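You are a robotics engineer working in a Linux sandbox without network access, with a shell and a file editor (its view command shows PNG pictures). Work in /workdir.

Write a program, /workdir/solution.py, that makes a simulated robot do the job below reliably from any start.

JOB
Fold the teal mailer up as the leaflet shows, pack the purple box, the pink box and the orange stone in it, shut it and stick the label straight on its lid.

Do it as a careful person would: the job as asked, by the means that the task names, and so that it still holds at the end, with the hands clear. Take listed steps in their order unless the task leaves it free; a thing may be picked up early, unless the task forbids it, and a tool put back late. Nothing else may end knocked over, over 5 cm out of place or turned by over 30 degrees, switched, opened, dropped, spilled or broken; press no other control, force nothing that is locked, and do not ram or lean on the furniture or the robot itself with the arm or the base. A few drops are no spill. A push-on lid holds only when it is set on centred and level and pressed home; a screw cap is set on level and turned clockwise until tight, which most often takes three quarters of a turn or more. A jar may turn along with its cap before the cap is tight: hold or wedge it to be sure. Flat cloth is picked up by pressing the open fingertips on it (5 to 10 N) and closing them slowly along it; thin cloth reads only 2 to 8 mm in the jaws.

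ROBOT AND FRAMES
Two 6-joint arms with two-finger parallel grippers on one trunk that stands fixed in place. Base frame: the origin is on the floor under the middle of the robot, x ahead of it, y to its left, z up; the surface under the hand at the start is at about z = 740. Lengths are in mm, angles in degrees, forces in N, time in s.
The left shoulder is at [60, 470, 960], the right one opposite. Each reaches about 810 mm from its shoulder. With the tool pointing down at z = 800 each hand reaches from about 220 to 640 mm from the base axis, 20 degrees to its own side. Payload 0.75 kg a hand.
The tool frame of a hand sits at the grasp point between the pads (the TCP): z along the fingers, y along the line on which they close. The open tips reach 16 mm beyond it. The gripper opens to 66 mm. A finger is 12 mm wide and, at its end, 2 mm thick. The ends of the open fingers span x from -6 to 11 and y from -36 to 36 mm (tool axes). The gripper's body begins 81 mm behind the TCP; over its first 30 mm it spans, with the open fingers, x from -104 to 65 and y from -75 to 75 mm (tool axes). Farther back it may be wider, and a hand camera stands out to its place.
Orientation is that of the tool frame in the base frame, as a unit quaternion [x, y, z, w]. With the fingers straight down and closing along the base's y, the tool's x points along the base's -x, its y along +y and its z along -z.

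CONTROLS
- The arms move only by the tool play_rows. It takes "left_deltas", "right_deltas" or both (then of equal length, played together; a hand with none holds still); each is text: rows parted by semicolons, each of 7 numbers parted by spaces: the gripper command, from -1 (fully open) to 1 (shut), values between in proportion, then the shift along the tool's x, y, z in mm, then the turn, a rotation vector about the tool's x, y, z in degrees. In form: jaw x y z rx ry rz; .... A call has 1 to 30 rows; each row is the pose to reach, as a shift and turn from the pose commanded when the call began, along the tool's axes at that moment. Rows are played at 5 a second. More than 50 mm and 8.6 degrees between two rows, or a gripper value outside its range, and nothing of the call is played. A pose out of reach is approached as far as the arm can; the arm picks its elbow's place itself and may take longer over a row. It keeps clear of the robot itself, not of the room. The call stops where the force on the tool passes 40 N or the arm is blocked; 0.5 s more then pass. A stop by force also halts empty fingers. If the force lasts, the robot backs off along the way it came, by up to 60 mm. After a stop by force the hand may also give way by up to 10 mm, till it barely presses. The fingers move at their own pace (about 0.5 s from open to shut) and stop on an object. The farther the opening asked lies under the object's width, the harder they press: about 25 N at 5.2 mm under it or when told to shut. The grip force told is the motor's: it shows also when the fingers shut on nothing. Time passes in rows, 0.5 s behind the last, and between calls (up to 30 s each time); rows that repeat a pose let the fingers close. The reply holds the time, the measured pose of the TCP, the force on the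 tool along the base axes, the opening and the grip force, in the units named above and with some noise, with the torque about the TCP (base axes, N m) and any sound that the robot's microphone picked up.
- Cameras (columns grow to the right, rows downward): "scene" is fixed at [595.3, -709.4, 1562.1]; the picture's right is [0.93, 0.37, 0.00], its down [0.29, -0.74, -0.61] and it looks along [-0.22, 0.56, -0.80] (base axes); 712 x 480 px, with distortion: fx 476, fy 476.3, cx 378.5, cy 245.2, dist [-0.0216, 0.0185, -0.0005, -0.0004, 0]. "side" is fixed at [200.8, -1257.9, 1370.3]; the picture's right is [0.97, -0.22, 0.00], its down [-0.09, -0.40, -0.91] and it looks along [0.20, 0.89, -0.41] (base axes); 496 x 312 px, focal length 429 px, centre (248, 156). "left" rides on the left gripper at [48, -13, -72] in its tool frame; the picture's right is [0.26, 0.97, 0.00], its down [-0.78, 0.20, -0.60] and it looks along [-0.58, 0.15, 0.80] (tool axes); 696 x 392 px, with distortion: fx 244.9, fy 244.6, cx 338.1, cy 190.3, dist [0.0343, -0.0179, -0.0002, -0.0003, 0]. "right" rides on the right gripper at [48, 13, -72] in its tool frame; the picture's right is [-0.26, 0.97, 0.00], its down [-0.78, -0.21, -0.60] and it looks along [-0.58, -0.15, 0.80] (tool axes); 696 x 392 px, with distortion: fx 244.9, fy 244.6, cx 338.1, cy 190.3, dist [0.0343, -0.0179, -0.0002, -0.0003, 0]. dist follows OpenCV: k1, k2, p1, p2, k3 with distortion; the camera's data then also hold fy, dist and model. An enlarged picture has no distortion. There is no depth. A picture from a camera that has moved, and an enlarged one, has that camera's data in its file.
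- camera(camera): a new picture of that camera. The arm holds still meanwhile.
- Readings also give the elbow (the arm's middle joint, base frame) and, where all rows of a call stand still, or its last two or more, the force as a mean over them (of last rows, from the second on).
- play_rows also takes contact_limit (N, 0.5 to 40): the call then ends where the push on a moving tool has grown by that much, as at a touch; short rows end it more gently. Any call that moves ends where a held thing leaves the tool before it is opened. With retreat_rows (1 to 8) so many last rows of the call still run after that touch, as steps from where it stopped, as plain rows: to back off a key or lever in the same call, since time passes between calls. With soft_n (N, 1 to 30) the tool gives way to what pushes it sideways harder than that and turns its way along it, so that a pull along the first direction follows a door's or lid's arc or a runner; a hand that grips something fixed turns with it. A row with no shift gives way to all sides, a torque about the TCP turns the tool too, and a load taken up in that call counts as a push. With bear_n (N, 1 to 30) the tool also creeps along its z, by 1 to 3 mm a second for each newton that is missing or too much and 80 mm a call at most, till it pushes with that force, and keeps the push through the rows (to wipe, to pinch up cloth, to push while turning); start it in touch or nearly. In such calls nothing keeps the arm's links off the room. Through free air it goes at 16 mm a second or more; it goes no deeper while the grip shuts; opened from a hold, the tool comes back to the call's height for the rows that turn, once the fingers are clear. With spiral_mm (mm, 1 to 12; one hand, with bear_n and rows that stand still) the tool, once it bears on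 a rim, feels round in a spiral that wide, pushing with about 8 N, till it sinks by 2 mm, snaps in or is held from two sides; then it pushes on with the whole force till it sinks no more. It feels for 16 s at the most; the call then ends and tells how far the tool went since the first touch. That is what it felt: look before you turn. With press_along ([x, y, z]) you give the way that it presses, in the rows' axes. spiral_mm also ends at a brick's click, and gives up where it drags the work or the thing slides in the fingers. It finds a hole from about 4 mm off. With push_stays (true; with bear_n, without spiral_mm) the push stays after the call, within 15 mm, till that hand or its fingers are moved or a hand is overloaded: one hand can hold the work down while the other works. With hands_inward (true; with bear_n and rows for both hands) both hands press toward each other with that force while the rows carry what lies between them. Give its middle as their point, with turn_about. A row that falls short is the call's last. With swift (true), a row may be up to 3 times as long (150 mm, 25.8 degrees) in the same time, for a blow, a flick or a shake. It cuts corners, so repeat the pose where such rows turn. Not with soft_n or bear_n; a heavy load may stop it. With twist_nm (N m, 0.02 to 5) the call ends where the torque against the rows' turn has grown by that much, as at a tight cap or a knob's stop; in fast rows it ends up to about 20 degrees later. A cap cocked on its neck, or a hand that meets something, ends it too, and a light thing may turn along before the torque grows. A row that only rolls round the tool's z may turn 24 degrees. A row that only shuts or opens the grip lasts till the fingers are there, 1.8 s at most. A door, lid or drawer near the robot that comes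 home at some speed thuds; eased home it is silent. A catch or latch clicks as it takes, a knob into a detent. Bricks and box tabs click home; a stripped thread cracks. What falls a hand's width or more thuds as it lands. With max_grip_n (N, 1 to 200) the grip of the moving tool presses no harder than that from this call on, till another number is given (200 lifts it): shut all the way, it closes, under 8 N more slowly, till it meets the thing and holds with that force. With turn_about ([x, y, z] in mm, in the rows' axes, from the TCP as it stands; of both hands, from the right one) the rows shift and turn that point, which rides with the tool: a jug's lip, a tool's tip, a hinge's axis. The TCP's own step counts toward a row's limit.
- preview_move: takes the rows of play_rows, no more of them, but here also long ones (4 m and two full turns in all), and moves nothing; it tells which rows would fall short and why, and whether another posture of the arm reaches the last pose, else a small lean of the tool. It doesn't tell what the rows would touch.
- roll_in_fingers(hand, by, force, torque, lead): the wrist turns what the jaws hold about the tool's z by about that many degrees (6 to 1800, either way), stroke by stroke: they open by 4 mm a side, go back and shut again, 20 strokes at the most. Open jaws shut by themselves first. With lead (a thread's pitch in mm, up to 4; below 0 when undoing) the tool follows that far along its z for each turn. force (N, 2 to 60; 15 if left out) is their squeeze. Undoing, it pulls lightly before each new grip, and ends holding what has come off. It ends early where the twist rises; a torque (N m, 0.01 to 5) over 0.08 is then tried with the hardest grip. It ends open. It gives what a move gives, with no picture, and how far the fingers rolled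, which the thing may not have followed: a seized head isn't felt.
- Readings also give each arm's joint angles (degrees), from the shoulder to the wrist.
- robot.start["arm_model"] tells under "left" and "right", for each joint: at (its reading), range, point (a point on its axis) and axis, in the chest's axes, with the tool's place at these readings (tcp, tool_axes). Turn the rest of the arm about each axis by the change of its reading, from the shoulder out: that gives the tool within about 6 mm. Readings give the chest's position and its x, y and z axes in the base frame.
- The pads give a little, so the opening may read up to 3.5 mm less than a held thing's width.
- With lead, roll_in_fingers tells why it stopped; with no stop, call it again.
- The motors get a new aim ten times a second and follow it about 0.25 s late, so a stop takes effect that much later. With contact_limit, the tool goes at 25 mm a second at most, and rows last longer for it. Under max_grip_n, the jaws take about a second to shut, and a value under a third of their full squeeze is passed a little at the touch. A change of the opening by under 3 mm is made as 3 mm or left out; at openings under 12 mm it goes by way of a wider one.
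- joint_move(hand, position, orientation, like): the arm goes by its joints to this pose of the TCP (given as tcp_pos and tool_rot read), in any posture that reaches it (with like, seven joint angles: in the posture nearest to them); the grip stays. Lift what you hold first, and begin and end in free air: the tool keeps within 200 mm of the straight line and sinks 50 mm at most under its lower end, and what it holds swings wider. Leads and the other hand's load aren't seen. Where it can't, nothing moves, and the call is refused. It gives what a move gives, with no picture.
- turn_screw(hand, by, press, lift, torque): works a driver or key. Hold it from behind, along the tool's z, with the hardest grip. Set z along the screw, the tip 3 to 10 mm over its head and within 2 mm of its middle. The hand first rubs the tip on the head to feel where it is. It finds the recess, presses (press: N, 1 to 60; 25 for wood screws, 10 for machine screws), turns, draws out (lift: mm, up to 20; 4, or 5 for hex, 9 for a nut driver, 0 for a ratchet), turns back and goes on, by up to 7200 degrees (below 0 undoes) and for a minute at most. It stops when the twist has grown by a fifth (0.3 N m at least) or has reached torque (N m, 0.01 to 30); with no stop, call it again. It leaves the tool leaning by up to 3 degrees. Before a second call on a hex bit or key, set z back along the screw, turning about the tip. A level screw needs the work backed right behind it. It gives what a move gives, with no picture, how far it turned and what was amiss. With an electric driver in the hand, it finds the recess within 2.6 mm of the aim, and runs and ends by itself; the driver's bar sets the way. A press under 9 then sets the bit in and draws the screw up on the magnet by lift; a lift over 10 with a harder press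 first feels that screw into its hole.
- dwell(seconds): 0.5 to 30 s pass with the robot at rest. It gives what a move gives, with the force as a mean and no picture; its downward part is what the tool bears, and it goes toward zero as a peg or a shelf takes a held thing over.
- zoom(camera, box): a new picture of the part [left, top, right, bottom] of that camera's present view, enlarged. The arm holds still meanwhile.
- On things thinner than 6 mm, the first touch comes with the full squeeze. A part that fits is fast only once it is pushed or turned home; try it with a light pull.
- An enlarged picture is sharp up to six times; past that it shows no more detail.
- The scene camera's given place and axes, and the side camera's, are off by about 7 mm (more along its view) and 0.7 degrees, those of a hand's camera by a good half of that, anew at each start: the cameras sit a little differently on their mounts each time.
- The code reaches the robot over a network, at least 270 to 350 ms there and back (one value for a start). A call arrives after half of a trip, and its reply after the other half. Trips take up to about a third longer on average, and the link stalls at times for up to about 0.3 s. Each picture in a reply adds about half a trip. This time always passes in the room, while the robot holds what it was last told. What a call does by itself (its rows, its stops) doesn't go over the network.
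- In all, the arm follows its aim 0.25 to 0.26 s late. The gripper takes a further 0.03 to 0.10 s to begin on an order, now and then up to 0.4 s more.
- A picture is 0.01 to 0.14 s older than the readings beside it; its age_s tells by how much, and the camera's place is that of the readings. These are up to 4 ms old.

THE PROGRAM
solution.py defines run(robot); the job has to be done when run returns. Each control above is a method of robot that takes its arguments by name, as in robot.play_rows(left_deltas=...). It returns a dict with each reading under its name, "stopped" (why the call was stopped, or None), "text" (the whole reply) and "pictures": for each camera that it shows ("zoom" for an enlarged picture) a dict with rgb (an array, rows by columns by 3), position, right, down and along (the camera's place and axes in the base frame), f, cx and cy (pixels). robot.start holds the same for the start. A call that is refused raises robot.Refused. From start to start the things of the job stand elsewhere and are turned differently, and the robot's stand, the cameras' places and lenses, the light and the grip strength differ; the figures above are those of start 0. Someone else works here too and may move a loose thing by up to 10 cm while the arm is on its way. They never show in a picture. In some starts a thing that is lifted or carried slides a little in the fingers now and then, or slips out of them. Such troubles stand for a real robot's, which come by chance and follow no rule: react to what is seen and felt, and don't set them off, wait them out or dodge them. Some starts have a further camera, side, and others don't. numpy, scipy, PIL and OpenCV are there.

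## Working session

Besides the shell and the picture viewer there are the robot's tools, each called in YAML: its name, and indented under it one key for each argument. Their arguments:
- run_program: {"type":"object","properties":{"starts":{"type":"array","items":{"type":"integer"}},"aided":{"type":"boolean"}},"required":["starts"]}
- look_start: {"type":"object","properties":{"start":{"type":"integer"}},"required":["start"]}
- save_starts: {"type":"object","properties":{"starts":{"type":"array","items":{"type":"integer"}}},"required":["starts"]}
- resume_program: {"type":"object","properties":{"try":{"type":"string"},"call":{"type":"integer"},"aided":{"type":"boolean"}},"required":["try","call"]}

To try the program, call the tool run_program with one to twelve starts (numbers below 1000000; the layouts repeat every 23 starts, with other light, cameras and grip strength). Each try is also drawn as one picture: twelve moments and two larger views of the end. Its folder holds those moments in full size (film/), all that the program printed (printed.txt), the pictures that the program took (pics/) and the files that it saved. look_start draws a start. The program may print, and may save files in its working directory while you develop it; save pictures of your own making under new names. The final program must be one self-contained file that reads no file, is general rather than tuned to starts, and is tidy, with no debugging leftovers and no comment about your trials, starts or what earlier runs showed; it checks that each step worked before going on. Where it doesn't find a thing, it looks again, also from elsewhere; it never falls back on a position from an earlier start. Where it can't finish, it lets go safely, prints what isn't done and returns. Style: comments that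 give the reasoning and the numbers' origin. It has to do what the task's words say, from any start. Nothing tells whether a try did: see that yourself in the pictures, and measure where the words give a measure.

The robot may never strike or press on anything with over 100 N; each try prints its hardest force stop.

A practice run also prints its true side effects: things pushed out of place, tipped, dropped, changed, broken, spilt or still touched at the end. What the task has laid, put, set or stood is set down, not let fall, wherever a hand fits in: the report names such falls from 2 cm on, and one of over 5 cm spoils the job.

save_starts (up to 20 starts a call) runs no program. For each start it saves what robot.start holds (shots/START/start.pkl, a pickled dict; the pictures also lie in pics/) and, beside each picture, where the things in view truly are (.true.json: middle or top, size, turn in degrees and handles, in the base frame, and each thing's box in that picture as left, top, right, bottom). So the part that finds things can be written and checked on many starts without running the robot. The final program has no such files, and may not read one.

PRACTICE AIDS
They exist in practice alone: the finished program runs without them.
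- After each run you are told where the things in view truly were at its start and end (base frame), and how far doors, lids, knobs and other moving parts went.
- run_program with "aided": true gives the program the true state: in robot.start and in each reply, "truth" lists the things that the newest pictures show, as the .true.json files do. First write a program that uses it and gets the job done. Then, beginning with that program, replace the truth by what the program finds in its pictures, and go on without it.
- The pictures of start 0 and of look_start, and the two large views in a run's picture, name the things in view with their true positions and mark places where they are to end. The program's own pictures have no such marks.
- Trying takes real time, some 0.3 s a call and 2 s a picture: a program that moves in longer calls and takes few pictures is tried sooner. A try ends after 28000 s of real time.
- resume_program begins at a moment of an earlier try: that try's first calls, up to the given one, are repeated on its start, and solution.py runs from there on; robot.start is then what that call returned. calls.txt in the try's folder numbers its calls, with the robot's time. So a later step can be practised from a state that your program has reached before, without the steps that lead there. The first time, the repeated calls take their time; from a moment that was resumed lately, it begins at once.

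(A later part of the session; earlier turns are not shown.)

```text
truly, parts that move: teal mailer right lid wing turns from 90 (shut) to 0 (open) degrees: 0 at the start, 0 to 170.4 on the way, 89.2 at the end; teal mailer right back ear turns from 90 (shut) to 0 (open) degrees: 0 at the start, 0 to 168.9 on the way, 89.5 at the end; teal mailer right inner wall turns from 90 (shut) to 0 (open) degrees: 0 at the start, 0 to 110.1 on the way, 90.9 at the end; teal mailer right wall top turns from 90 (shut) to 0 (open) degrees: 0 at the start, 0 to 97.7 on the way, 88.4 at the end; teal mailer front wall turns from 90 (shut) to 0 (open) degrees: -0 at the start, -0.8 to 137.1 on the way, 89.3 at the end; teal mailer right outer wall turns from 90 (shut) to 0 (open) degrees: -0 at the start, -0 to 90.4 on the way, 89.5 at the end; teal mailer left front ear turns from 90 (shut) to 0 (open) degrees: -0 at the start, -3.8 to 170.8 on the way, 89.5 at the end; teal mailer left outer wall turns from 90 (shut) to 0 (open) degrees: -0 at the start, -0.1 to 90.4 on the way, 89.5 at the end
While folding the front: the purple box is not in the jaws.
While folding the front: the front has not stayed up.
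The mailer is folded, packed, shut and labelled.

start 123: the program ran to its end; ended at 1648 s after 585 calls; force stops 0; side effects: none; picture: runs/160_start123/film.png
truly, at the start (base frame, mm): teal mailer middle [323.0, 133.0, 741.0], turned -91.0 degrees; purple box middle [458.0, 416.0, 748.0], turned 160.0 degrees; teal mailer inside top [327.0, 133.0, 743.0], turned -91.0 degrees; pink box middle [297.0, -286.0, 748.0], turned -3.0 degrees; orange stone middle [535.0, -92.0, 749.0], turned 90.0 degrees; label middle [421.0, -211.0, 815.0], turned -90.0 degrees; teal mailer right inner wall middle [320.0, -53.0, 741.0], turned to 0.0 degrees (shut 90.0, open 0.0); teal mailer right wall top middle [321.0, -21.0, 741.0], turned to 0.0 degrees (shut 90.0, open 0.0); teal mailer right outer wall middle [321.0, 11.0, 741.0], turned to -0.0 degrees (shut 90.0, open 0.0); label feeder middle [458.0, -211.0, 777.0], turned -90.0 degrees; teal mailer right back ear middle [402.0, 19.0, 741.0], turned to 0.0 degrees (shut 90.0, open 0.0); teal mailer right front ear middle [241.0, 22.0, 741.0], turned to -0.0 degrees (shut 90.0, open 0.0); teal mailer left back ear middle [405.0, 245.0, 741.0], turned to 0.0 degrees (shut 90.0, open 0.0); teal mailer left outer wall middle [325.0, 256.0, 741.0], turned to -0.0 degrees (shut 90.0, open 0.0); teal mailer left wall top middle [325.0, 288.0, 741.0], turned to 0.0 degrees (shut 90.0, open 0.0); teal mailer left lid wing middle [487.0, 234.0, 741.0], turned to 0.0 degrees (shut 90.0, open 0.0)
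truly, at the end (base frame, mm): teal mailer middle [359.0, 33.0, 741.0], turned -89.0 degrees; purple box middle [368.0, 27.0, 751.0], turned 91.0 degrees; teal mailer inside top [363.0, 33.0, 743.0], turned -89.0 degrees; pink box middle [369.0, -4.0, 767.0], turned 180.0 degrees; orange stone middle [366.0, 62.0, 768.0], turned 91.0 degrees; label middle [358.0, 13.0, 799.0], turned -91.0 degrees; label feeder middle [457.0, -211.0, 777.0], turned -90.0 degrees; teal mailer left wall top middle [358.0, 124.0, 800.0], turned to 88.2 degrees (shut 90.0, open 0.0); teal mailer left front ear middle [328.0, 123.0, 769.0], turned to 89.4 degrees (shut 90.0, open 0.0); teal mailer left outer wall middle [358.0, 127.0, 771.0], turned to 89.5 degrees (shut 90.0, open 0.0); teal mailer left inner wall middle [358.0, 120.0, 771.0], turned to 91.0 degrees (shut 90.0, open 0.0); teal mailer left lid wing middle [359.0, 115.0, 776.0], turned to 90.7 degrees (shut 90.0, open 0.0); teal mailer left back ear middle [387.0, 124.0, 769.0], turned to 89.5 degrees (shut 90.0, open 0.0); teal mailer right wall top middle [361.0, -57.0, 800.0], turned to 88.9 degrees (shut 90.0, open 0.0); teal mailer right front ear middle [331.0, -57.0, 769.0], turned to 89.4 degrees (shut 90.0, open 0.0); teal mailer right outer wall middle [361.0, -60.0, 771.0], turned to 89.5 degrees (shut 90.0, open 0.0)
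truly, parts that move: teal mailer right inner wall turns from 90 (shut) to 0 (open) degrees: 0 at the start, 0 to 110.2 on the way, 90.4 at the end; teal mailer right wall top turns from 90 (shut) to 0 (open) degrees: 0 at the start, 0 to 97.1 on the way, 88.9 at the end; teal mailer right outer wall turns from 90 (shut) to 0 (open) degrees: -0 at the start, -2 to 90.4 on the way, 89.5 at the end; teal mailer right back ear turns from 90 (shut) to 0 (open) degrees: 0 at the start, 0 to 166.3 on the way, 89.5 at the end; teal mailer right front ear turns from 90 (shut) to 0 (open) degrees: -0 at the start, -0 to 166.6 on the way, 89.4 at the end; teal mailer left back ear turns from 90 (shut) to 0 (open) degrees: 0 at the start, 0 to 167.9 on the way, 89.5 at the end; teal mailer left outer wall turns from 90 (shut) to 0 (open) degrees: -0 at the start, -1.4 to 90.4 on the way, 89.5 at the end; teal mailer left wall top turns from 90 (shut) to 0 (open) degrees: 0 at the start, -1.6 to 98.9 on the way, 88.2 at the end
While packing the pink box: the pink box is not in the jaws.
The mailer is folded, packed, shut and labelled.

start 124: the program ran to its end; ended at 1574 s after 555 calls; force stops 0; side effects: none; picture: runs/160_start124/film.png
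truly, at the start (base frame, mm): teal mailer middle [437.0, 146.0, 741.0], turned 69.0 degrees; purple box middle [372.0, 387.0, 748.0], turned 77.0 degrees; teal mailer inside top [434.0, 148.0, 743.0], turned 69.0 degrees; pink box middle [305.0, -273.0, 748.0], turned -58.0 degrees; orange stone middle [419.0, -168.0, 749.0], turned -131.0 degrees; label middle [422.0, -352.0, 815.0], turned -85.0 degrees; teal mailer back wall middle [361.0, 175.0, 741.0], turned to -0.0 degrees (shut 90.0, open 0.0); teal mailer lid middle [286.0, 203.0, 741.0], turned to -0.0 degrees (shut 90.0, open 0.0); teal mailer left back ear middle [322.0, 69.0, 741.0], turned to 0.0 degrees (shut 90.0, open 0.0); teal mailer left lid wing middle [249.0, 107.0, 741.0], turned to 0.0 degrees (shut 90.0, open 0.0); teal mailer left outer wall middle [394.0, 32.0, 741.0], turned to -0.0 degrees (shut 90.0, open 0.0); teal mailer tuck flap middle [215.0, 230.0, 741.0], turned to -0.0 degrees (shut 90.0, open 0.0); teal mailer right back ear middle [402.0, 280.0, 741.0], turned to 0.0 degrees (shut 90.0, open 0.0); teal mailer right lid wing middle [322.0, 300.0, 741.0], turned to 0.0 degrees (shut 90.0, open 0.0); teal mailer left wall top middle [382.0, 1.0, 741.0], turned to 0.0 degrees (shut 90.0, open 0.0); teal mailer left inner wall middle [371.0, -28.0, 741.0], turned to 0.0 degrees (shut 90.0, open 0.0)
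truly, at the end (base frame, mm): teal mailer middle [384.0, 32.0, 741.0], turned -101.0 degrees; purple box middle [390.0, 28.0, 751.0], turned 77.0 degrees; teal mailer inside top [388.0, 31.0, 743.0], turned -101.0 degrees; pink box middle [384.0, -5.0, 767.0], turned -11.0 degrees; orange stone middle [399.0, 60.0, 768.0], turned -102.0 degrees; label middle [380.0, 11.0, 799.0], turned -101.0 degrees; label feeder middle [459.0, -349.0, 777.0], turned -85.0 degrees; teal mailer left wall top middle [402.0, 120.0, 800.0], turned to 87.1 degrees (shut 90.0, open 0.0); teal mailer left front ear middle [372.0, 126.0, 769.0], turned to 89.4 degrees (shut 90.0, open 0.0); teal mailer left outer wall middle [402.0, 123.0, 771.0], turned to 89.5 degrees (shut 90.0, open 0.0); teal mailer left inner wall middle [401.0, 116.0, 771.0], turned to 92.2 degrees (shut 90.0, open 0.0); teal mailer left lid wing middle [401.0, 112.0, 776.0], turned to 89.5 degrees (shut 90.0, open 0.0); teal mailer left back ear middle [430.0, 114.0, 769.0], turned to 89.5 degrees (shut 90.0, open 0.0); teal mailer right wall top middle [366.0, -57.0, 800.0], turned to 89.7 degrees (shut 90.0, open 0.0); teal mailer right outer wall middle [366.0, -60.0, 771.0], turned to 89.5 degrees (shut 90.0, open 0.0); teal mailer front wall middle [332.0, 42.0, 770.0], turned to 89.3 degrees (shut 90.0, open 0.0)
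truly, parts that move: teal mailer back wall turns from 90 (shut) to 0 (open) degrees: -0 at the start, -0 to 92.6 on the way, 91.1 at the end; teal mailer lid turns from 90 (shut) to 0 (open) degrees: -0 at the start, -2.1 to 91.5 on the way, 91.5 at the end; teal mailer left back ear turns from 90 (shut) to 0 (open) degrees: 0 at the start, -1.9 to 163.7 on the way, 89.5 at the end; teal mailer left lid wing turns from 90 (shut) to 0 (open) degrees: 0 at the start, 0 to 170.9 on the way, 89.5 at the end; teal mailer left outer wall turns from 90 (shut) to 0 (open) degrees: -0 at the start, -0.1 to 90.4 on the way, 89.5 at the end; teal mailer tuck flap turns from 90 (shut) to 0 (open) degrees: -0 at the start, -0 to 109 on the way, 88 at the end; teal mailer right back ear turns from 90 (shut) to 0 (open) degrees: 0 at the start, 0 to 170.2 on the way, 89.5 at the end; teal mailer right lid wing turns from 90 (shut) to 0 (open) degrees: 0 at the start, 0 to 168.3 on the way, 88.9 at the end
The mailer is folded, packed, shut and labelled.

start 125: the program ran to its end; ended at 1642 s after 585 calls; force stops 0; side effects: none; picture: runs/160_start125/film.png
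truly, at the start (base frame, mm): teal mailer middle [344.0, -70.0, 741.0], turned -93.0 degrees; purple box middle [391.0, 240.0, 748.0], turned 153.0 degrees; teal mailer inside top [348.0, -70.0, 743.0], turned -93.0 degrees; pink box middle [262.0, -416.0, 748.0], turned 25.0 degrees; orange stone middle [324.0, -319.0, 749.0], turned -69.0 degrees; label middle [447.0, -293.0, 815.0], turned -100.0 degrees; teal mailer right inner wall middle [333.0, -256.0, 741.0], turned to 0.0 degrees (shut 90.0, open 0.0); label feeder middle [483.0, -300.0, 777.0], turned -100.0 degrees; teal mailer right wall top middle [335.0, -225.0, 741.0], turned to 0.0 degrees (shut 90.0, open 0.0); teal mailer right outer wall middle [337.0, -192.0, 741.0], turned to -0.0 degrees (shut 90.0, open 0.0); teal mailer right back ear middle [417.0, -187.0, 741.0], turned to 0.0 degrees (shut 90.0, open 0.0); teal mailer right front ear middle [257.0, -178.0, 741.0], turned to -0.0 degrees (shut 90.0, open 0.0); teal mailer left front ear middle [270.0, 47.0, 741.0], turned to -0.0 degrees (shut 90.0, open 0.0); teal mailer left outer wall middle [351.0, 52.0, 741.0], turned to -0.0 degrees (shut 90.0, open 0.0); teal mailer left wall top middle [353.0, 85.0, 741.0], turned to 0.0 degrees (shut 90.0, open 0.0); teal mailer front wall middle [263.0, -65.0, 741.0], turned to -0.0 degrees (shut 90.0, open 0.0)
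truly, at the end (base frame, mm): teal mailer middle [387.0, 0.0, 741.0], turned -90.0 degrees; purple box middle [394.0, -5.0, 751.0], turned 89.0 degrees; teal mailer inside top [391.0, 0.0, 743.0], turned -90.0 degrees; pink box middle [394.0, -35.0, 767.0], turned 179.0 degrees; orange stone middle [395.0, 31.0, 768.0], turned -92.0 degrees; label middle [388.0, -19.0, 799.0], turned -89.0 degrees; label feeder middle [483.0, -300.0, 777.0], turned -100.0 degrees; teal mailer right wall top middle [387.0, -90.0, 799.0], turned to 91.6 degrees (shut 90.0, open 0.0); teal mailer left wall top middle [386.0, 90.0, 800.0], turned to 90.4 degrees (shut 90.0, open 0.0); teal mailer right front ear middle [357.0, -90.0, 769.0], turned to 89.4 degrees (shut 90.0, open 0.0); teal mailer left front ear middle [357.0, 90.0, 769.0], turned to 89.4 degrees (shut 90.0, open 0.0); teal mailer right outer wall middle [387.0, -94.0, 771.0], turned to 89.5 degrees (shut 90.0, open 0.0); teal mailer left outer wall middle [386.0, 93.0, 771.0], turned to 89.5 degrees (shut 90.0, open 0.0); teal mailer right inner wall middle [387.0, -86.0, 771.0], turned to 87.7 degrees (shut 90.0, open 0.0); mailer leaflet middle [667.0, -377.0, 873.0], turned -90.0 degrees; teal mailer right lid wing middle [388.0, -82.0, 776.0], turned to 88.9 degrees (shut 90.0, open 0.0)
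truly, parts that move: teal mailer right inner wall turns from 90 (shut) to 0 (open) degrees: 0 at the start, 0 to 110.5 on the way, 87.7 at the end; teal mailer right wall top turns from 90 (shut) to 0 (open) degrees: 0 at the start, 0 to 98.5 on the way, 91.6 at the end; teal mailer right outer wall turns from 90 (shut) to 0 (open) degrees: -0 at the start, -0 to 90.4 on the way, 89.5 at the end; teal mailer right back ear turns from 90 (shut) to 0 (open) degrees: 0 at the start, 0 to 168.4 on the way, 89.5 at the end; teal mailer right front ear turns from 90 (shut) to 0 (open) degrees: -0 at the start, -1.6 to 165 on the way, 89.4 at the end; teal mailer left front ear turns from 90 (shut) to 0 (open) degrees: -0 at the start, -1.6 to 172 on the way, 89.4 at the end; teal mailer left outer wall turns from 90 (shut) to 0 (open) degrees: -0 at the start, -0 to 90.4 on the way, 89.5 at the end; teal mailer left wall top turns from 90 (shut) to 0 (open) degrees: 0 at the start, -0.9 to 98.7 on the way, 90.4 at the end
The mailer is folded, packed, shut and labelled.

start 126: the program ran to its end; ended at 1683 s after 584 calls; force stops 0; side effects: none; picture: runs/160_start126/film.png
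truly, at the start (base frame, mm): teal mailer middle [446.0, 136.0, 741.0], turned 117.0 degrees; purple box middle [401.0, 390.0, 748.0], turned 118.0 degrees; teal mailer inside top [442.0, 134.0, 743.0], turned 117.0 degrees; pink box middle [369.0, -229.0, 748.0], turned 36.0 degrees; orange stone middle [436.0, -375.0, 749.0], turned -9.0 degrees; label middle [542.0, -172.0, 815.0], turned -80.0 degrees; teal mailer back wall middle [373.0, 99.0, 741.0], turned to -0.0 degrees (shut 90.0, open 0.0); teal mailer right back ear middle [324.0, 201.0, 741.0], turned to 0.0 degrees (shut 90.0, open 0.0); teal mailer lid middle [301.0, 64.0, 741.0], turned to -0.0 degrees (shut 90.0, open 0.0); teal mailer right lid wing middle [255.0, 156.0, 741.0], turned to 0.0 degrees (shut 90.0, open 0.0); teal mailer left lid wing middle [347.0, -29.0, 741.0], turned to 0.0 degrees (shut 90.0, open 0.0); teal mailer right outer wall middle [391.0, 245.0, 741.0], turned to -0.0 degrees (shut 90.0, open 0.0); teal mailer tuck flap middle [233.0, 29.0, 741.0], turned to -0.0 degrees (shut 90.0, open 0.0); teal mailer right wall top middle [377.0, 274.0, 741.0], turned to 0.0 degrees (shut 90.0, open 0.0); teal mailer left back ear middle [425.0, -1.0, 741.0], turned to 0.0 degrees (shut 90.0, open 0.0); teal mailer right inner wall middle [362.0, 303.0, 741.0], turned to 0.0 degrees (shut 90.0, open 0.0)
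truly, at the end (base frame, mm): teal mailer middle [380.0, 34.0, 741.0], turned -89.0 degrees; purple box middle [387.0, 33.0, 751.0], turned 92.0 degrees; teal mailer inside top [384.0, 34.0, 743.0], turned -89.0 degrees; pink box middle [386.0, -2.0, 767.0], turned 0.0 degrees; orange stone middle [383.0, 63.0, 768.0], turned -89.0 degrees; label middle [379.0, 14.0, 799.0], turned -90.0 degrees; teal mailer left wall top middle [378.0, 124.0, 799.0], turned to 90.6 degrees (shut 90.0, open 0.0); teal mailer left front ear middle [348.0, 124.0, 769.0], turned to 89.4 degrees (shut 90.0, open 0.0); teal mailer left outer wall middle [378.0, 128.0, 771.0], turned to 89.5 degrees (shut 90.0, open 0.0); teal mailer left inner wall middle [378.0, 121.0, 771.0], turned to 88.7 degrees (shut 90.0, open 0.0); teal mailer left lid wing middle [379.0, 116.0, 776.0], turned to 90.2 degrees (shut 90.0, open 0.0); teal mailer left back ear middle [407.0, 125.0, 769.0], turned to 89.5 degrees (shut 90.0, open 0.0); teal mailer right wall top middle [382.0, -56.0, 800.0], turned to 90.0 degrees (shut 90.0, open 0.0); teal mailer right front ear middle [352.0, -57.0, 769.0], turned to 89.4 degrees (shut 90.0, open 0.0); teal mailer right outer wall middle [382.0, -59.0, 771.0], turned to 89.5 degrees (shut 90.0, open 0.0); teal mailer right inner wall middle [382.0, -52.0, 771.0], turned to 89.3 degrees (shut 90.0, open 0.0)
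truly, parts that move: teal mailer back wall turns from 90 (shut) to 0 (open) degrees: -0 at the start, -0.1 to 92.6 on the way, 91.1 at the end; teal mailer right back ear turns from 90 (shut) to 0 (open) degrees: 0 at the start, 0 to 171.8 on the way, 89.5 at the end; teal mailer lid turns from 90 (shut) to 0 (open) degrees: -0 at the start, -1.6 to 91.5 on the way, 91.5 at the end; teal mailer right lid wing turns from 90 (shut) to 0 (open) degrees: 0 at the start, 0 to 168.1 on the way, 88.9 at the end; teal mailer left lid wing turns from 90 (shut) to 0 (open) degrees: 0 at the start, 0 to 172 on the way, 90.2 at the end; teal mailer right outer wall turns from 90 (shut) to 0 (open) degrees: -0 at the start, -0 to 90.4 on the way, 89.5 at the end; teal mailer tuck flap turns from 90 (shut) to 0 (open) degrees: -0 at the start, -0 to 118.8 on the way, 88 at the end; teal mailer right wall top turns from 90 (shut) to 0 (open) degrees: 0 at the start, 0 to 98.4 on the way, 90 at the end
While folding the front: the front has not stayed up.
The mailer is folded, packed, shut and labelled.

start 127: the program ran to its end; ended at 1512 s after 536 calls; force stops 0; side effects: none; picture: runs/160_start127/film.png
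truly, at the start (base frame, mm): teal mailer middle [325.0, -34.0, 741.0], turned -79.0 degrees; purple box middle [369.0, 262.0, 748.0], turned 164.0 degrees; teal mailer inside top [329.0, -33.0, 743.0], turned -79.0 degrees; pink box middle [334.0, -389.0, 748.0], turned -89.0 degrees; orange stone middle [340.0, -503.0, 749.0], turned -156.0 degrees; label middle [474.0, -346.0, 815.0], turned -102.0 degrees; teal mailer back wall middle [405.0, -18.0, 741.0], turned to -0.0 degrees (shut 90.0, open 0.0); label feeder middle [510.0, -354.0, 777.0], turned -102.0 degrees; teal mailer left outer wall middle [302.0, 87.0, 741.0], turned to -0.0 degrees (shut 90.0, open 0.0); teal mailer left back ear middle [383.0, 92.0, 741.0], turned to 0.0 degrees (shut 90.0, open 0.0); teal mailer front wall middle [245.0, -49.0, 741.0], turned to -0.0 degrees (shut 90.0, open 0.0); teal mailer left wall top middle [296.0, 119.0, 741.0], turned to 0.0 degrees (shut 90.0, open 0.0); teal mailer lid middle [484.0, -3.0, 741.0], turned to -0.0 degrees (shut 90.0, open 0.0); teal mailer left front ear middle [225.0, 62.0, 741.0], turned to -0.0 degrees (shut 90.0, open 0.0); teal mailer right back ear middle [425.0, -129.0, 741.0], turned to 0.0 degrees (shut 90.0, open 0.0); teal mailer right outer wall middle [348.0, -154.0, 741.0], turned to -0.0 degrees (shut 90.0, open 0.0)
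truly, at the end (base frame, mm): teal mailer middle [378.0, 50.0, 741.0], turned -86.0 degrees; purple box middle [385.0, 48.0, 751.0], turned 95.0 degrees; teal mailer inside top [382.0, 50.0, 743.0], turned -86.0 degrees; pink box middle [386.0, 16.0, 767.0], turned -179.0 degrees; orange stone middle [383.0, 83.0, 768.0], turned 94.0 degrees; label middle [378.0, 30.0, 799.0], turned -86.0 degrees; label feeder middle [510.0, -354.0, 777.0], turned -102.0 degrees; teal mailer left wall top middle [372.0, 140.0, 800.0], turned to 90.2 degrees (shut 90.0, open 0.0); teal mailer left front ear middle [342.0, 138.0, 769.0], turned to 89.4 degrees (shut 90.0, open 0.0); teal mailer left outer wall middle [371.0, 143.0, 771.0], turned to 89.5 degrees (shut 90.0, open 0.0); teal mailer left lid wing middle [373.0, 132.0, 776.0], turned to 89.1 degrees (shut 90.0, open 0.0); teal mailer left inner wall middle [372.0, 136.0, 771.0], turned to 89.1 degrees (shut 90.0, open 0.0); teal mailer left back ear middle [401.0, 142.0, 769.0], turned to 89.5 degrees (shut 90.0, open 0.0); teal mailer lid middle [379.0, 50.0, 797.0], turned to 91.5 degrees (shut 90.0, open 0.0); teal mailer right wall top middle [385.0, -40.0, 799.0], turned to 94.3 degrees (shut 90.0, open 0.0); teal mailer front wall middle [326.0, 46.0, 770.0], turned to 89.3 degrees (shut 90.0, open 0.0)
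truly, parts that move: teal mailer back wall turns from 90 (shut) to 0 (open) degrees: -0 at the start, -0 to 91.2 on the way, 91.1 at the end; teal mailer left outer wall turns from 90 (shut) to 0 (open) degrees: -0 at the start, -0 to 90.4 on the way, 89.5 at the end; teal mailer left back ear turns from 90 (shut) to 0 (open) degrees: 0 at the start, 0 to 168.8 on the way, 89.5 at the end; teal mailer front wall turns from 90 (shut) to 0 (open) degrees: -0 at the start, -0 to 133.6 on the way, 89.3 at the end; teal mailer left wall top turns from 90 (shut) to 0 (open) degrees: 0 at the start, 0 to 98.7 on the way, 90.2 at the end; teal mailer lid turns from 90 (shut) to 0 (open) degrees: -0 at the start, -2.2 to 91.5 on the way, 91.5 at the end; teal mailer left front ear turns from 90 (shut) to 0 (open) degrees: -0 at the start, -0 to 172 on the way, 89.4 at the end; teal mailer right back ear turns from 90 (shut) to 0 (open) degrees: 0 at the start, 0 to 169.7 on the way, 89.5 at the end
The mailer is folded, packed, shut and labelled.

start 128: the program ran to its end; ended at 1717 s after 603 calls; force stops 0; side effects: none; picture: runs/160_start128/film.png
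truly, at the start (base frame, mm): teal mailer middle [348.0, 19.0, 741.0], turned -62.0 degrees; purple box middle [394.0, 367.0, 748.0], turned 179.0 degrees; teal mailer inside top [352.0, 21.0, 743.0], turned -62.0 degrees; pink box middle [472.0, -389.0, 748.0], turned 47.0 degrees; orange stone middle [338.0, -230.0, 749.0], turned -71.0 degrees; label middle [494.0, -239.0, 815.0], turned -88.0 degrees; teal mailer left outer wall middle [291.0, 128.0, 741.0], turned to -0.0 degrees (shut 90.0, open 0.0); teal mailer left back ear middle [366.0, 157.0, 741.0], turned to 0.0 degrees (shut 90.0, open 0.0); teal mailer left wall top middle [275.0, 156.0, 741.0], turned to 0.0 degrees (shut 90.0, open 0.0); teal mailer back wall middle [420.0, 58.0, 741.0], turned to -0.0 degrees (shut 90.0, open 0.0); teal mailer left front ear middle [224.0, 81.0, 741.0], turned to -0.0 degrees (shut 90.0, open 0.0); teal mailer left inner wall middle [260.0, 184.0, 741.0], turned to 0.0 degrees (shut 90.0, open 0.0); teal mailer front wall middle [277.0, -19.0, 741.0], turned to -0.0 degrees (shut 90.0, open 0.0); teal mailer left lid wing middle [443.0, 187.0, 741.0], turned to 0.0 degrees (shut 90.0, open 0.0); teal mailer lid middle [491.0, 95.0, 741.0], turned to -0.0 degrees (shut 90.0, open 0.0); label feeder middle [531.0, -237.0, 777.0], turned -88.0 degrees
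truly, at the end (base frame, mm): teal mailer middle [379.0, 4.0, 741.0], turned -89.0 degrees; purple box middle [387.0, 2.0, 751.0], turned 91.0 degrees; teal mailer inside top [383.0, 4.0, 743.0], turned -89.0 degrees; pink box middle [385.0, -31.0, 767.0], turned 1.0 degrees; orange stone middle [387.0, 33.0, 768.0], turned 91.0 degrees; label middle [377.0, -17.0, 799.0], turned -89.0 degrees; label feeder middle [531.0, -237.0, 777.0], turned -88.0 degrees; teal mailer left wall top middle [378.0, 94.0, 800.0], turned to 89.4 degrees (shut 90.0, open 0.0); teal mailer right wall top middle [380.0, -86.0, 800.0], turned to 89.2 degrees (shut 90.0, open 0.0); teal mailer left front ear middle [348.0, 93.0, 769.0], turned to 89.4 degrees (shut 90.0, open 0.0); teal mailer left outer wall middle [378.0, 97.0, 771.0], turned to 89.5 degrees (shut 90.0, open 0.0); teal mailer right front ear middle [350.0, -87.0, 769.0], turned to 89.4 degrees (shut 90.0, open 0.0); teal mailer left inner wall middle [378.0, 90.0, 771.0], turned to 89.9 degrees (shut 90.0, open 0.0); teal mailer right outer wall middle [380.0, -90.0, 771.0], turned to 89.5 degrees (shut 90.0, open 0.0); teal mailer left lid wing middle [379.0, 86.0, 776.0], turned to 89.7 degrees (shut 90.0, open 0.0); teal mailer left back ear middle [407.0, 94.0, 769.0], turned to 89.5 degrees (shut 90.0, open 0.0)
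truly, parts that move: teal mailer left outer wall turns from 90 (shut) to 0 (open) degrees: -0 at the start, -0 to 90.4 on the way, 89.5 at the end; teal mailer left back ear turns from 90 (shut) to 0 (open) degrees: 0 at the start, 0 to 169.8 on the way, 89.5 at the end; teal mailer left wall top turns from 90 (shut) to 0 (open) degrees: 0 at the start, 0 to 98.9 on the way, 89.4 at the end; teal mailer back wall turns from 90 (shut) to 0 (open) degrees: -0 at the start, -0.1 to 92.6 on the way, 91.1 at the end; teal mailer left front ear turns from 90 (shut) to 0 (open) degrees: -0 at the start, -3.1 to 168.5 on the way, 89.4 at the end; teal mailer left inner wall turns from 90 (shut) to 0 (open) degrees: 0 at the start, 0 to 110.2 on the way, 89.9 at the end; teal mailer front wall turns from 90 (shut) to 0 (open) degrees: -0 at the start, -0 to 136.7 on the way, 89.3 at the end; teal mailer left lid wing turns from 90 (shut) to 0 (open) degrees: 0 at the start, 0 to 171.5 on the way, 89.7 at the end
While folding the front: the front has not stayed up.
The mailer is folded, packed, shut and labelled.

start 129: the program ran to its end; ended at 1804 s after 635 calls; force stops 0; side effects: none; picture: runs/160_start129/film.png
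truly, at the start (base frame, mm): teal mailer middle [290.0, 113.0, 741.0], turned -97.0 degrees; purple box middle [358.0, 374.0, 748.0], turned 8.0 degrees; teal mailer inside top [294.0, 112.0, 743.0], turned -97.0 degrees; pink box middle [250.0, -313.0, 748.0], turned 132.0 degrees; orange stone middle [405.0, -95.0, 749.0], turned 164.0 degrees; label middle [346.0, -230.0, 815.0], turned -98.0 degrees; label feeder middle [382.0, -235.0, 777.0], turned -98.0 degrees; teal mailer back wall middle [371.0, 103.0, 741.0], turned to -0.0 degrees (shut 90.0, open 0.0); teal mailer right inner wall middle [269.0, -73.0, 741.0], turned to 0.0 degrees (shut 90.0, open 0.0); teal mailer left outer wall middle [304.0, 234.0, 741.0], turned to -0.0 degrees (shut 90.0, open 0.0); teal mailer left back ear middle [383.0, 216.0, 741.0], turned to 0.0 degrees (shut 90.0, open 0.0); teal mailer front wall middle [209.0, 122.0, 741.0], turned to -0.0 degrees (shut 90.0, open 0.0); teal mailer right wall top middle [272.0, -41.0, 741.0], turned to 0.0 degrees (shut 90.0, open 0.0); teal mailer left wall top middle [308.0, 267.0, 741.0], turned to 0.0 degrees (shut 90.0, open 0.0); teal mailer left front ear middle [224.0, 234.0, 741.0], turned to -0.0 degrees (shut 90.0, open 0.0); teal mailer right back ear middle [357.0, -9.0, 741.0], turned to 0.0 degrees (shut 90.0, open 0.0)
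truly, at the end (base frame, mm): teal mailer middle [390.0, 6.0, 741.0], turned -88.0 degrees; purple box middle [400.0, -1.0, 751.0], turned -88.0 degrees; teal mailer inside top [394.0, 6.0, 743.0], turned -88.0 degrees; pink box middle [400.0, -33.0, 767.0], turned 1.0 degrees; orange stone middle [398.0, 33.0, 768.0], turned -86.0 degrees; label middle [386.0, -13.0, 799.0], turned -88.0 degrees; label feeder middle [383.0, -235.0, 777.0], turned -98.0 degrees; teal mailer left wall top middle [387.0, 96.0, 800.0], turned to 89.2 degrees (shut 90.0, open 0.0); teal mailer right wall top middle [393.0, -84.0, 800.0], turned to 89.6 degrees (shut 90.0, open 0.0); teal mailer left front ear middle [357.0, 95.0, 769.0], turned to 89.4 degrees (shut 90.0, open 0.0); teal mailer left outer wall middle [387.0, 99.0, 771.0], turned to 89.5 degrees (shut 90.0, open 0.0); mailer leaflet middle [628.0, -229.0, 873.0], turned -93.0 degrees; teal mailer right front ear middle [363.0, -85.0, 769.0], turned to 89.4 degrees (shut 90.0, open 0.0); teal mailer right outer wall middle [393.0, -88.0, 771.0], turned to 89.5 degrees (shut 90.0, open 0.0); teal mailer left inner wall middle [387.0, 92.0, 771.0], turned to 90.1 degrees (shut 90.0, open 0.0); teal mailer left lid wing middle [388.0, 88.0, 776.0], turned to 90.7 degrees (shut 90.0, open 0.0)
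truly, parts that move: teal mailer back wall turns from 90 (shut) to 0 (open) degrees: -0 at the start, -5.4 to 92.6 on the way, 91.1 at the end; teal mailer right inner wall turns from 90 (shut) to 0 (open) degrees: 0 at the start, 0 to 109.4 on the way, 89.7 at the end; teal mailer left outer wall turns from 90 (shut) to 0 (open) degrees: -0 at the start, -0 to 90.4 on the way, 89.5 at the end; teal mailer left back ear turns from 90 (shut) to 0 (open) degrees: 0 at the start, 0 to 170.2 on the way, 89.5 at the end; teal mailer front wall turns from 90 (shut) to 0 (open) degrees: -0 at the start, -0.5 to 138.5 on the way, 89.3 at the end; teal mailer right wall top turns from 90 (shut) to 0 (open) degrees: 0 at the start, 0 to 96.5 on the way, 89.6 at the end; teal mailer left wall top turns from 90 (shut) to 0 (open) degrees: 0 at the start, 0 to 99.2 on the way, 89.2 at the end; teal mailer left front ear turns from 90 (shut) to 0 (open) degrees: -0 at the start, -5.9 to 168 on the way, 89.4 at the end
While folding the back ear R: the back ear R has not stayed up.
While folding the front: the front has not stayed up.
The mailer is folded, packed, shut and labelled.

start 130: the program ran to its end; ended at 1647 s after 604 calls; force stops 0; side effects: none; picture: runs/160_start130/film.png
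truly, at the start (base frame, mm): teal mailer middle [362.0, 59.0, 741.0], turned -66.0 degrees; purple box middle [357.0, 342.0, 748.0], turned 98.0 degrees; teal mailer inside top [366.0, 61.0, 743.0], turned -66.0 degrees; pink box middle [302.0, -375.0, 748.0], turned -5.0 degrees; orange stone middle [325.0, -241.0, 749.0], turned -36.0 degrees; label middle [490.0, -303.0, 815.0], turned -64.0 degrees; teal mailer front wall middle [289.0, 26.0, 741.0], turned to -0.0 degrees (shut 90.0, open 0.0); teal mailer left front ear middle [243.0, 129.0, 741.0], turned to -0.0 degrees (shut 90.0, open 0.0); label feeder middle [524.0, -287.0, 777.0], turned -64.0 degrees; teal mailer left outer wall middle [312.0, 171.0, 741.0], turned to -0.0 degrees (shut 90.0, open 0.0); teal mailer right front ear middle [336.0, -76.0, 741.0], turned to -0.0 degrees (shut 90.0, open 0.0); teal mailer left wall top middle [299.0, 201.0, 741.0], turned to 0.0 degrees (shut 90.0, open 0.0); teal mailer back wall middle [437.0, 93.0, 741.0], turned to -0.0 degrees (shut 90.0, open 0.0); teal mailer right outer wall middle [413.0, -52.0, 741.0], turned to -0.0 degrees (shut 90.0, open 0.0); teal mailer left back ear middle [389.0, 195.0, 741.0], turned to 0.0 degrees (shut 90.0, open 0.0); teal mailer left inner wall middle [286.0, 229.0, 741.0], turned to 0.0 degrees (shut 90.0, open 0.0)
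truly, at the end (base frame, mm): teal mailer middle [382.0, -6.0, 741.0], turned -91.0 degrees; purple box middle [389.0, -9.0, 751.0], turned 89.0 degrees; teal mailer inside top [386.0, -6.0, 743.0], turned -91.0 degrees; pink box middle [388.0, -41.0, 767.0], turned 179.0 degrees; orange stone middle [391.0, 24.0, 768.0], turned 92.0 degrees; label middle [380.0, -26.0, 799.0], turned -92.0 degrees; label feeder middle [523.0, -287.0, 777.0], turned -64.0 degrees; teal mailer right wall top middle [380.0, -96.0, 799.0], turned to 93.1 degrees (shut 90.0, open 0.0); teal mailer left wall top middle [383.0, 85.0, 800.0], turned to 90.4 degrees (shut 90.0, open 0.0); teal mailer right front ear middle [350.0, -95.0, 769.0], turned to 89.4 degrees (shut 90.0, open 0.0); teal mailer left front ear middle [354.0, 85.0, 769.0], turned to 89.4 degrees (shut 90.0, open 0.0); teal mailer right outer wall middle [380.0, -99.0, 771.0], turned to 89.5 degrees (shut 90.0, open 0.0); teal mailer left outer wall middle [383.0, 88.0, 771.0], turned to 89.5 degrees (shut 90.0, open 0.0); teal mailer right inner wall middle [380.0, -92.0, 771.0], turned to 86.2 degrees (shut 90.0, open 0.0); teal mailer right lid wing middle [381.0, -88.0, 776.0], turned to 88.9 degrees (shut 90.0, open 0.0); teal mailer left inner wall middle [383.0, 81.0, 771.0], turned to 88.9 degrees (shut 90.0, open 0.0)
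truly, parts that move: teal mailer front wall turns from 90 (shut) to 0 (open) degrees: -0 at the start, -0 to 138.8 on the way, 89.3 at the end; teal mailer left front ear turns from 90 (shut) to 0 (open) degrees: -0 at the start, -6.3 to 169.9 on the way, 89.4 at the end; teal mailer left outer wall turns from 90 (shut) to 0 (open) degrees: -0 at the start, -0 to 90.4 on the way, 89.5 at the end; teal mailer right front ear turns from 90 (shut) to 0 (open) degrees: -0 at the start, -6.3 to 164 on the way, 89.4 at the end; teal mailer left wall top turns from 90 (shut) to 0 (open) degrees: 0 at the start, 0 to 98.9 on the way, 90.4 at the end; teal mailer back wall turns from 90 (shut) to 0 (open) degrees: -0 at the start, -0.1 to 92.6 on the way, 91.1 at the end; teal mailer right outer wall turns from 90 (shut) to 0 (open) degrees: -0 at the start, -0.9 to 90.4 on the way, 89.5 at the end; teal mailer left back ear turns from 90 (shut) to 0 (open) degrees: 0 at the start, 0 to 170 on the way, 89.5 at the end
While folding the front: the front has not stayed up.
While packing the purple box: the left arm stopped short: stopped in row 17 (left hand): the held thing left the tool; the commanded pose is now the measured one.
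The mailer is folded, packed, shut and labelled.
```

```bash
cd /workdir && cat fin.py && python3 fin.py 160 && ls runs/160_start120 && ls runs/160_start120/pics | wc -l && ls runs/160_start120/pics | tail -60 | tr '\n' ' '
```

```text
"""close views of the end of every try of a run"""
import sys,glob,cv2,numpy as np
ims=[]
for n in sys.argv[1:]:
  for d in sorted(glob.glob(f'/workdir/runs/{n}_*')):
    row=[]
    for f in (sorted(glob.glob(d+'/pics/*.png'))[-1], sorted(glob.glob(d+'/film/*.png'))[-1]):
        im=cv2.imread(f); b,g,r=[im[...,k].astype(float) for k in range(3)]
        m=(((0.7*g+0.3*b-r)/(g+r+30))>0.15).astype(np.uint8); m=cv2.morphologyEx(m,cv2.MORPH_CLOSE,np.ones((9,9),np.uint8))
        k,lab,st,c=cv2.connectedComponentsWithStats(m); i=1+st[1:,4].argmax(); x,y,w,h=st[i,:4]; s=int(max(w,h*4/3)*0.62); cx,cy=x+w/2,y+h/2
        M=np.array([[160/s,0,160-cx*160/s],[0,160/s,120-cy*160/s]]); row.append(cv2.warpAffine(im,M,(320,240),flags=cv2.INTER_CUBIC))
    im=np.hstack(row); cv2.putText(im,d.split('start')[-1],(4,18),0,0.6,(0,0,255),2); ims.append(im)
ims+=[ims[0]*0]*(len(ims)%2)
cv2.imwrite('/workdir/m.png',np.vstack([np.hstack(ims[k:k+2]) for k in range(0,len(ims),2)]))
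calls.txt
film
film.png
pics
printed.txt
solution.py
230
546_left.json 546_left.png 548_right.json 548_right.png 554_left.json 554_left.png 556_right.json 556_right.png 574_left.json 574_left.png 576_right.json 576_right.png 582_left.json 582_left.png 584_right.json 584_right.png 601_left.json 601_left.png 603_right.json 603_right.png 609_left.json 609_left.png 611_right.json 611_right.png 627_left.json 627_left.png 629_right.json 629_right.png 636_left.json 636_left.png 638_right.json 638_right.png 654_left.json 654_left.png 656_right.json 656_right.png 663_left.json 663_left.png 665_right.json 665_right.png 681_left.json 681_left.png 683_right.json 683_right.png 689_left.json 689_left.png 691_right.json 691_right.png 708_left.json 708_left.png 710_right.json 710_right.png 716_left.json 716_left.png 718_right.json 718_right.png 735_left.json 735_left.png 737_right.json 737_right.png 
```

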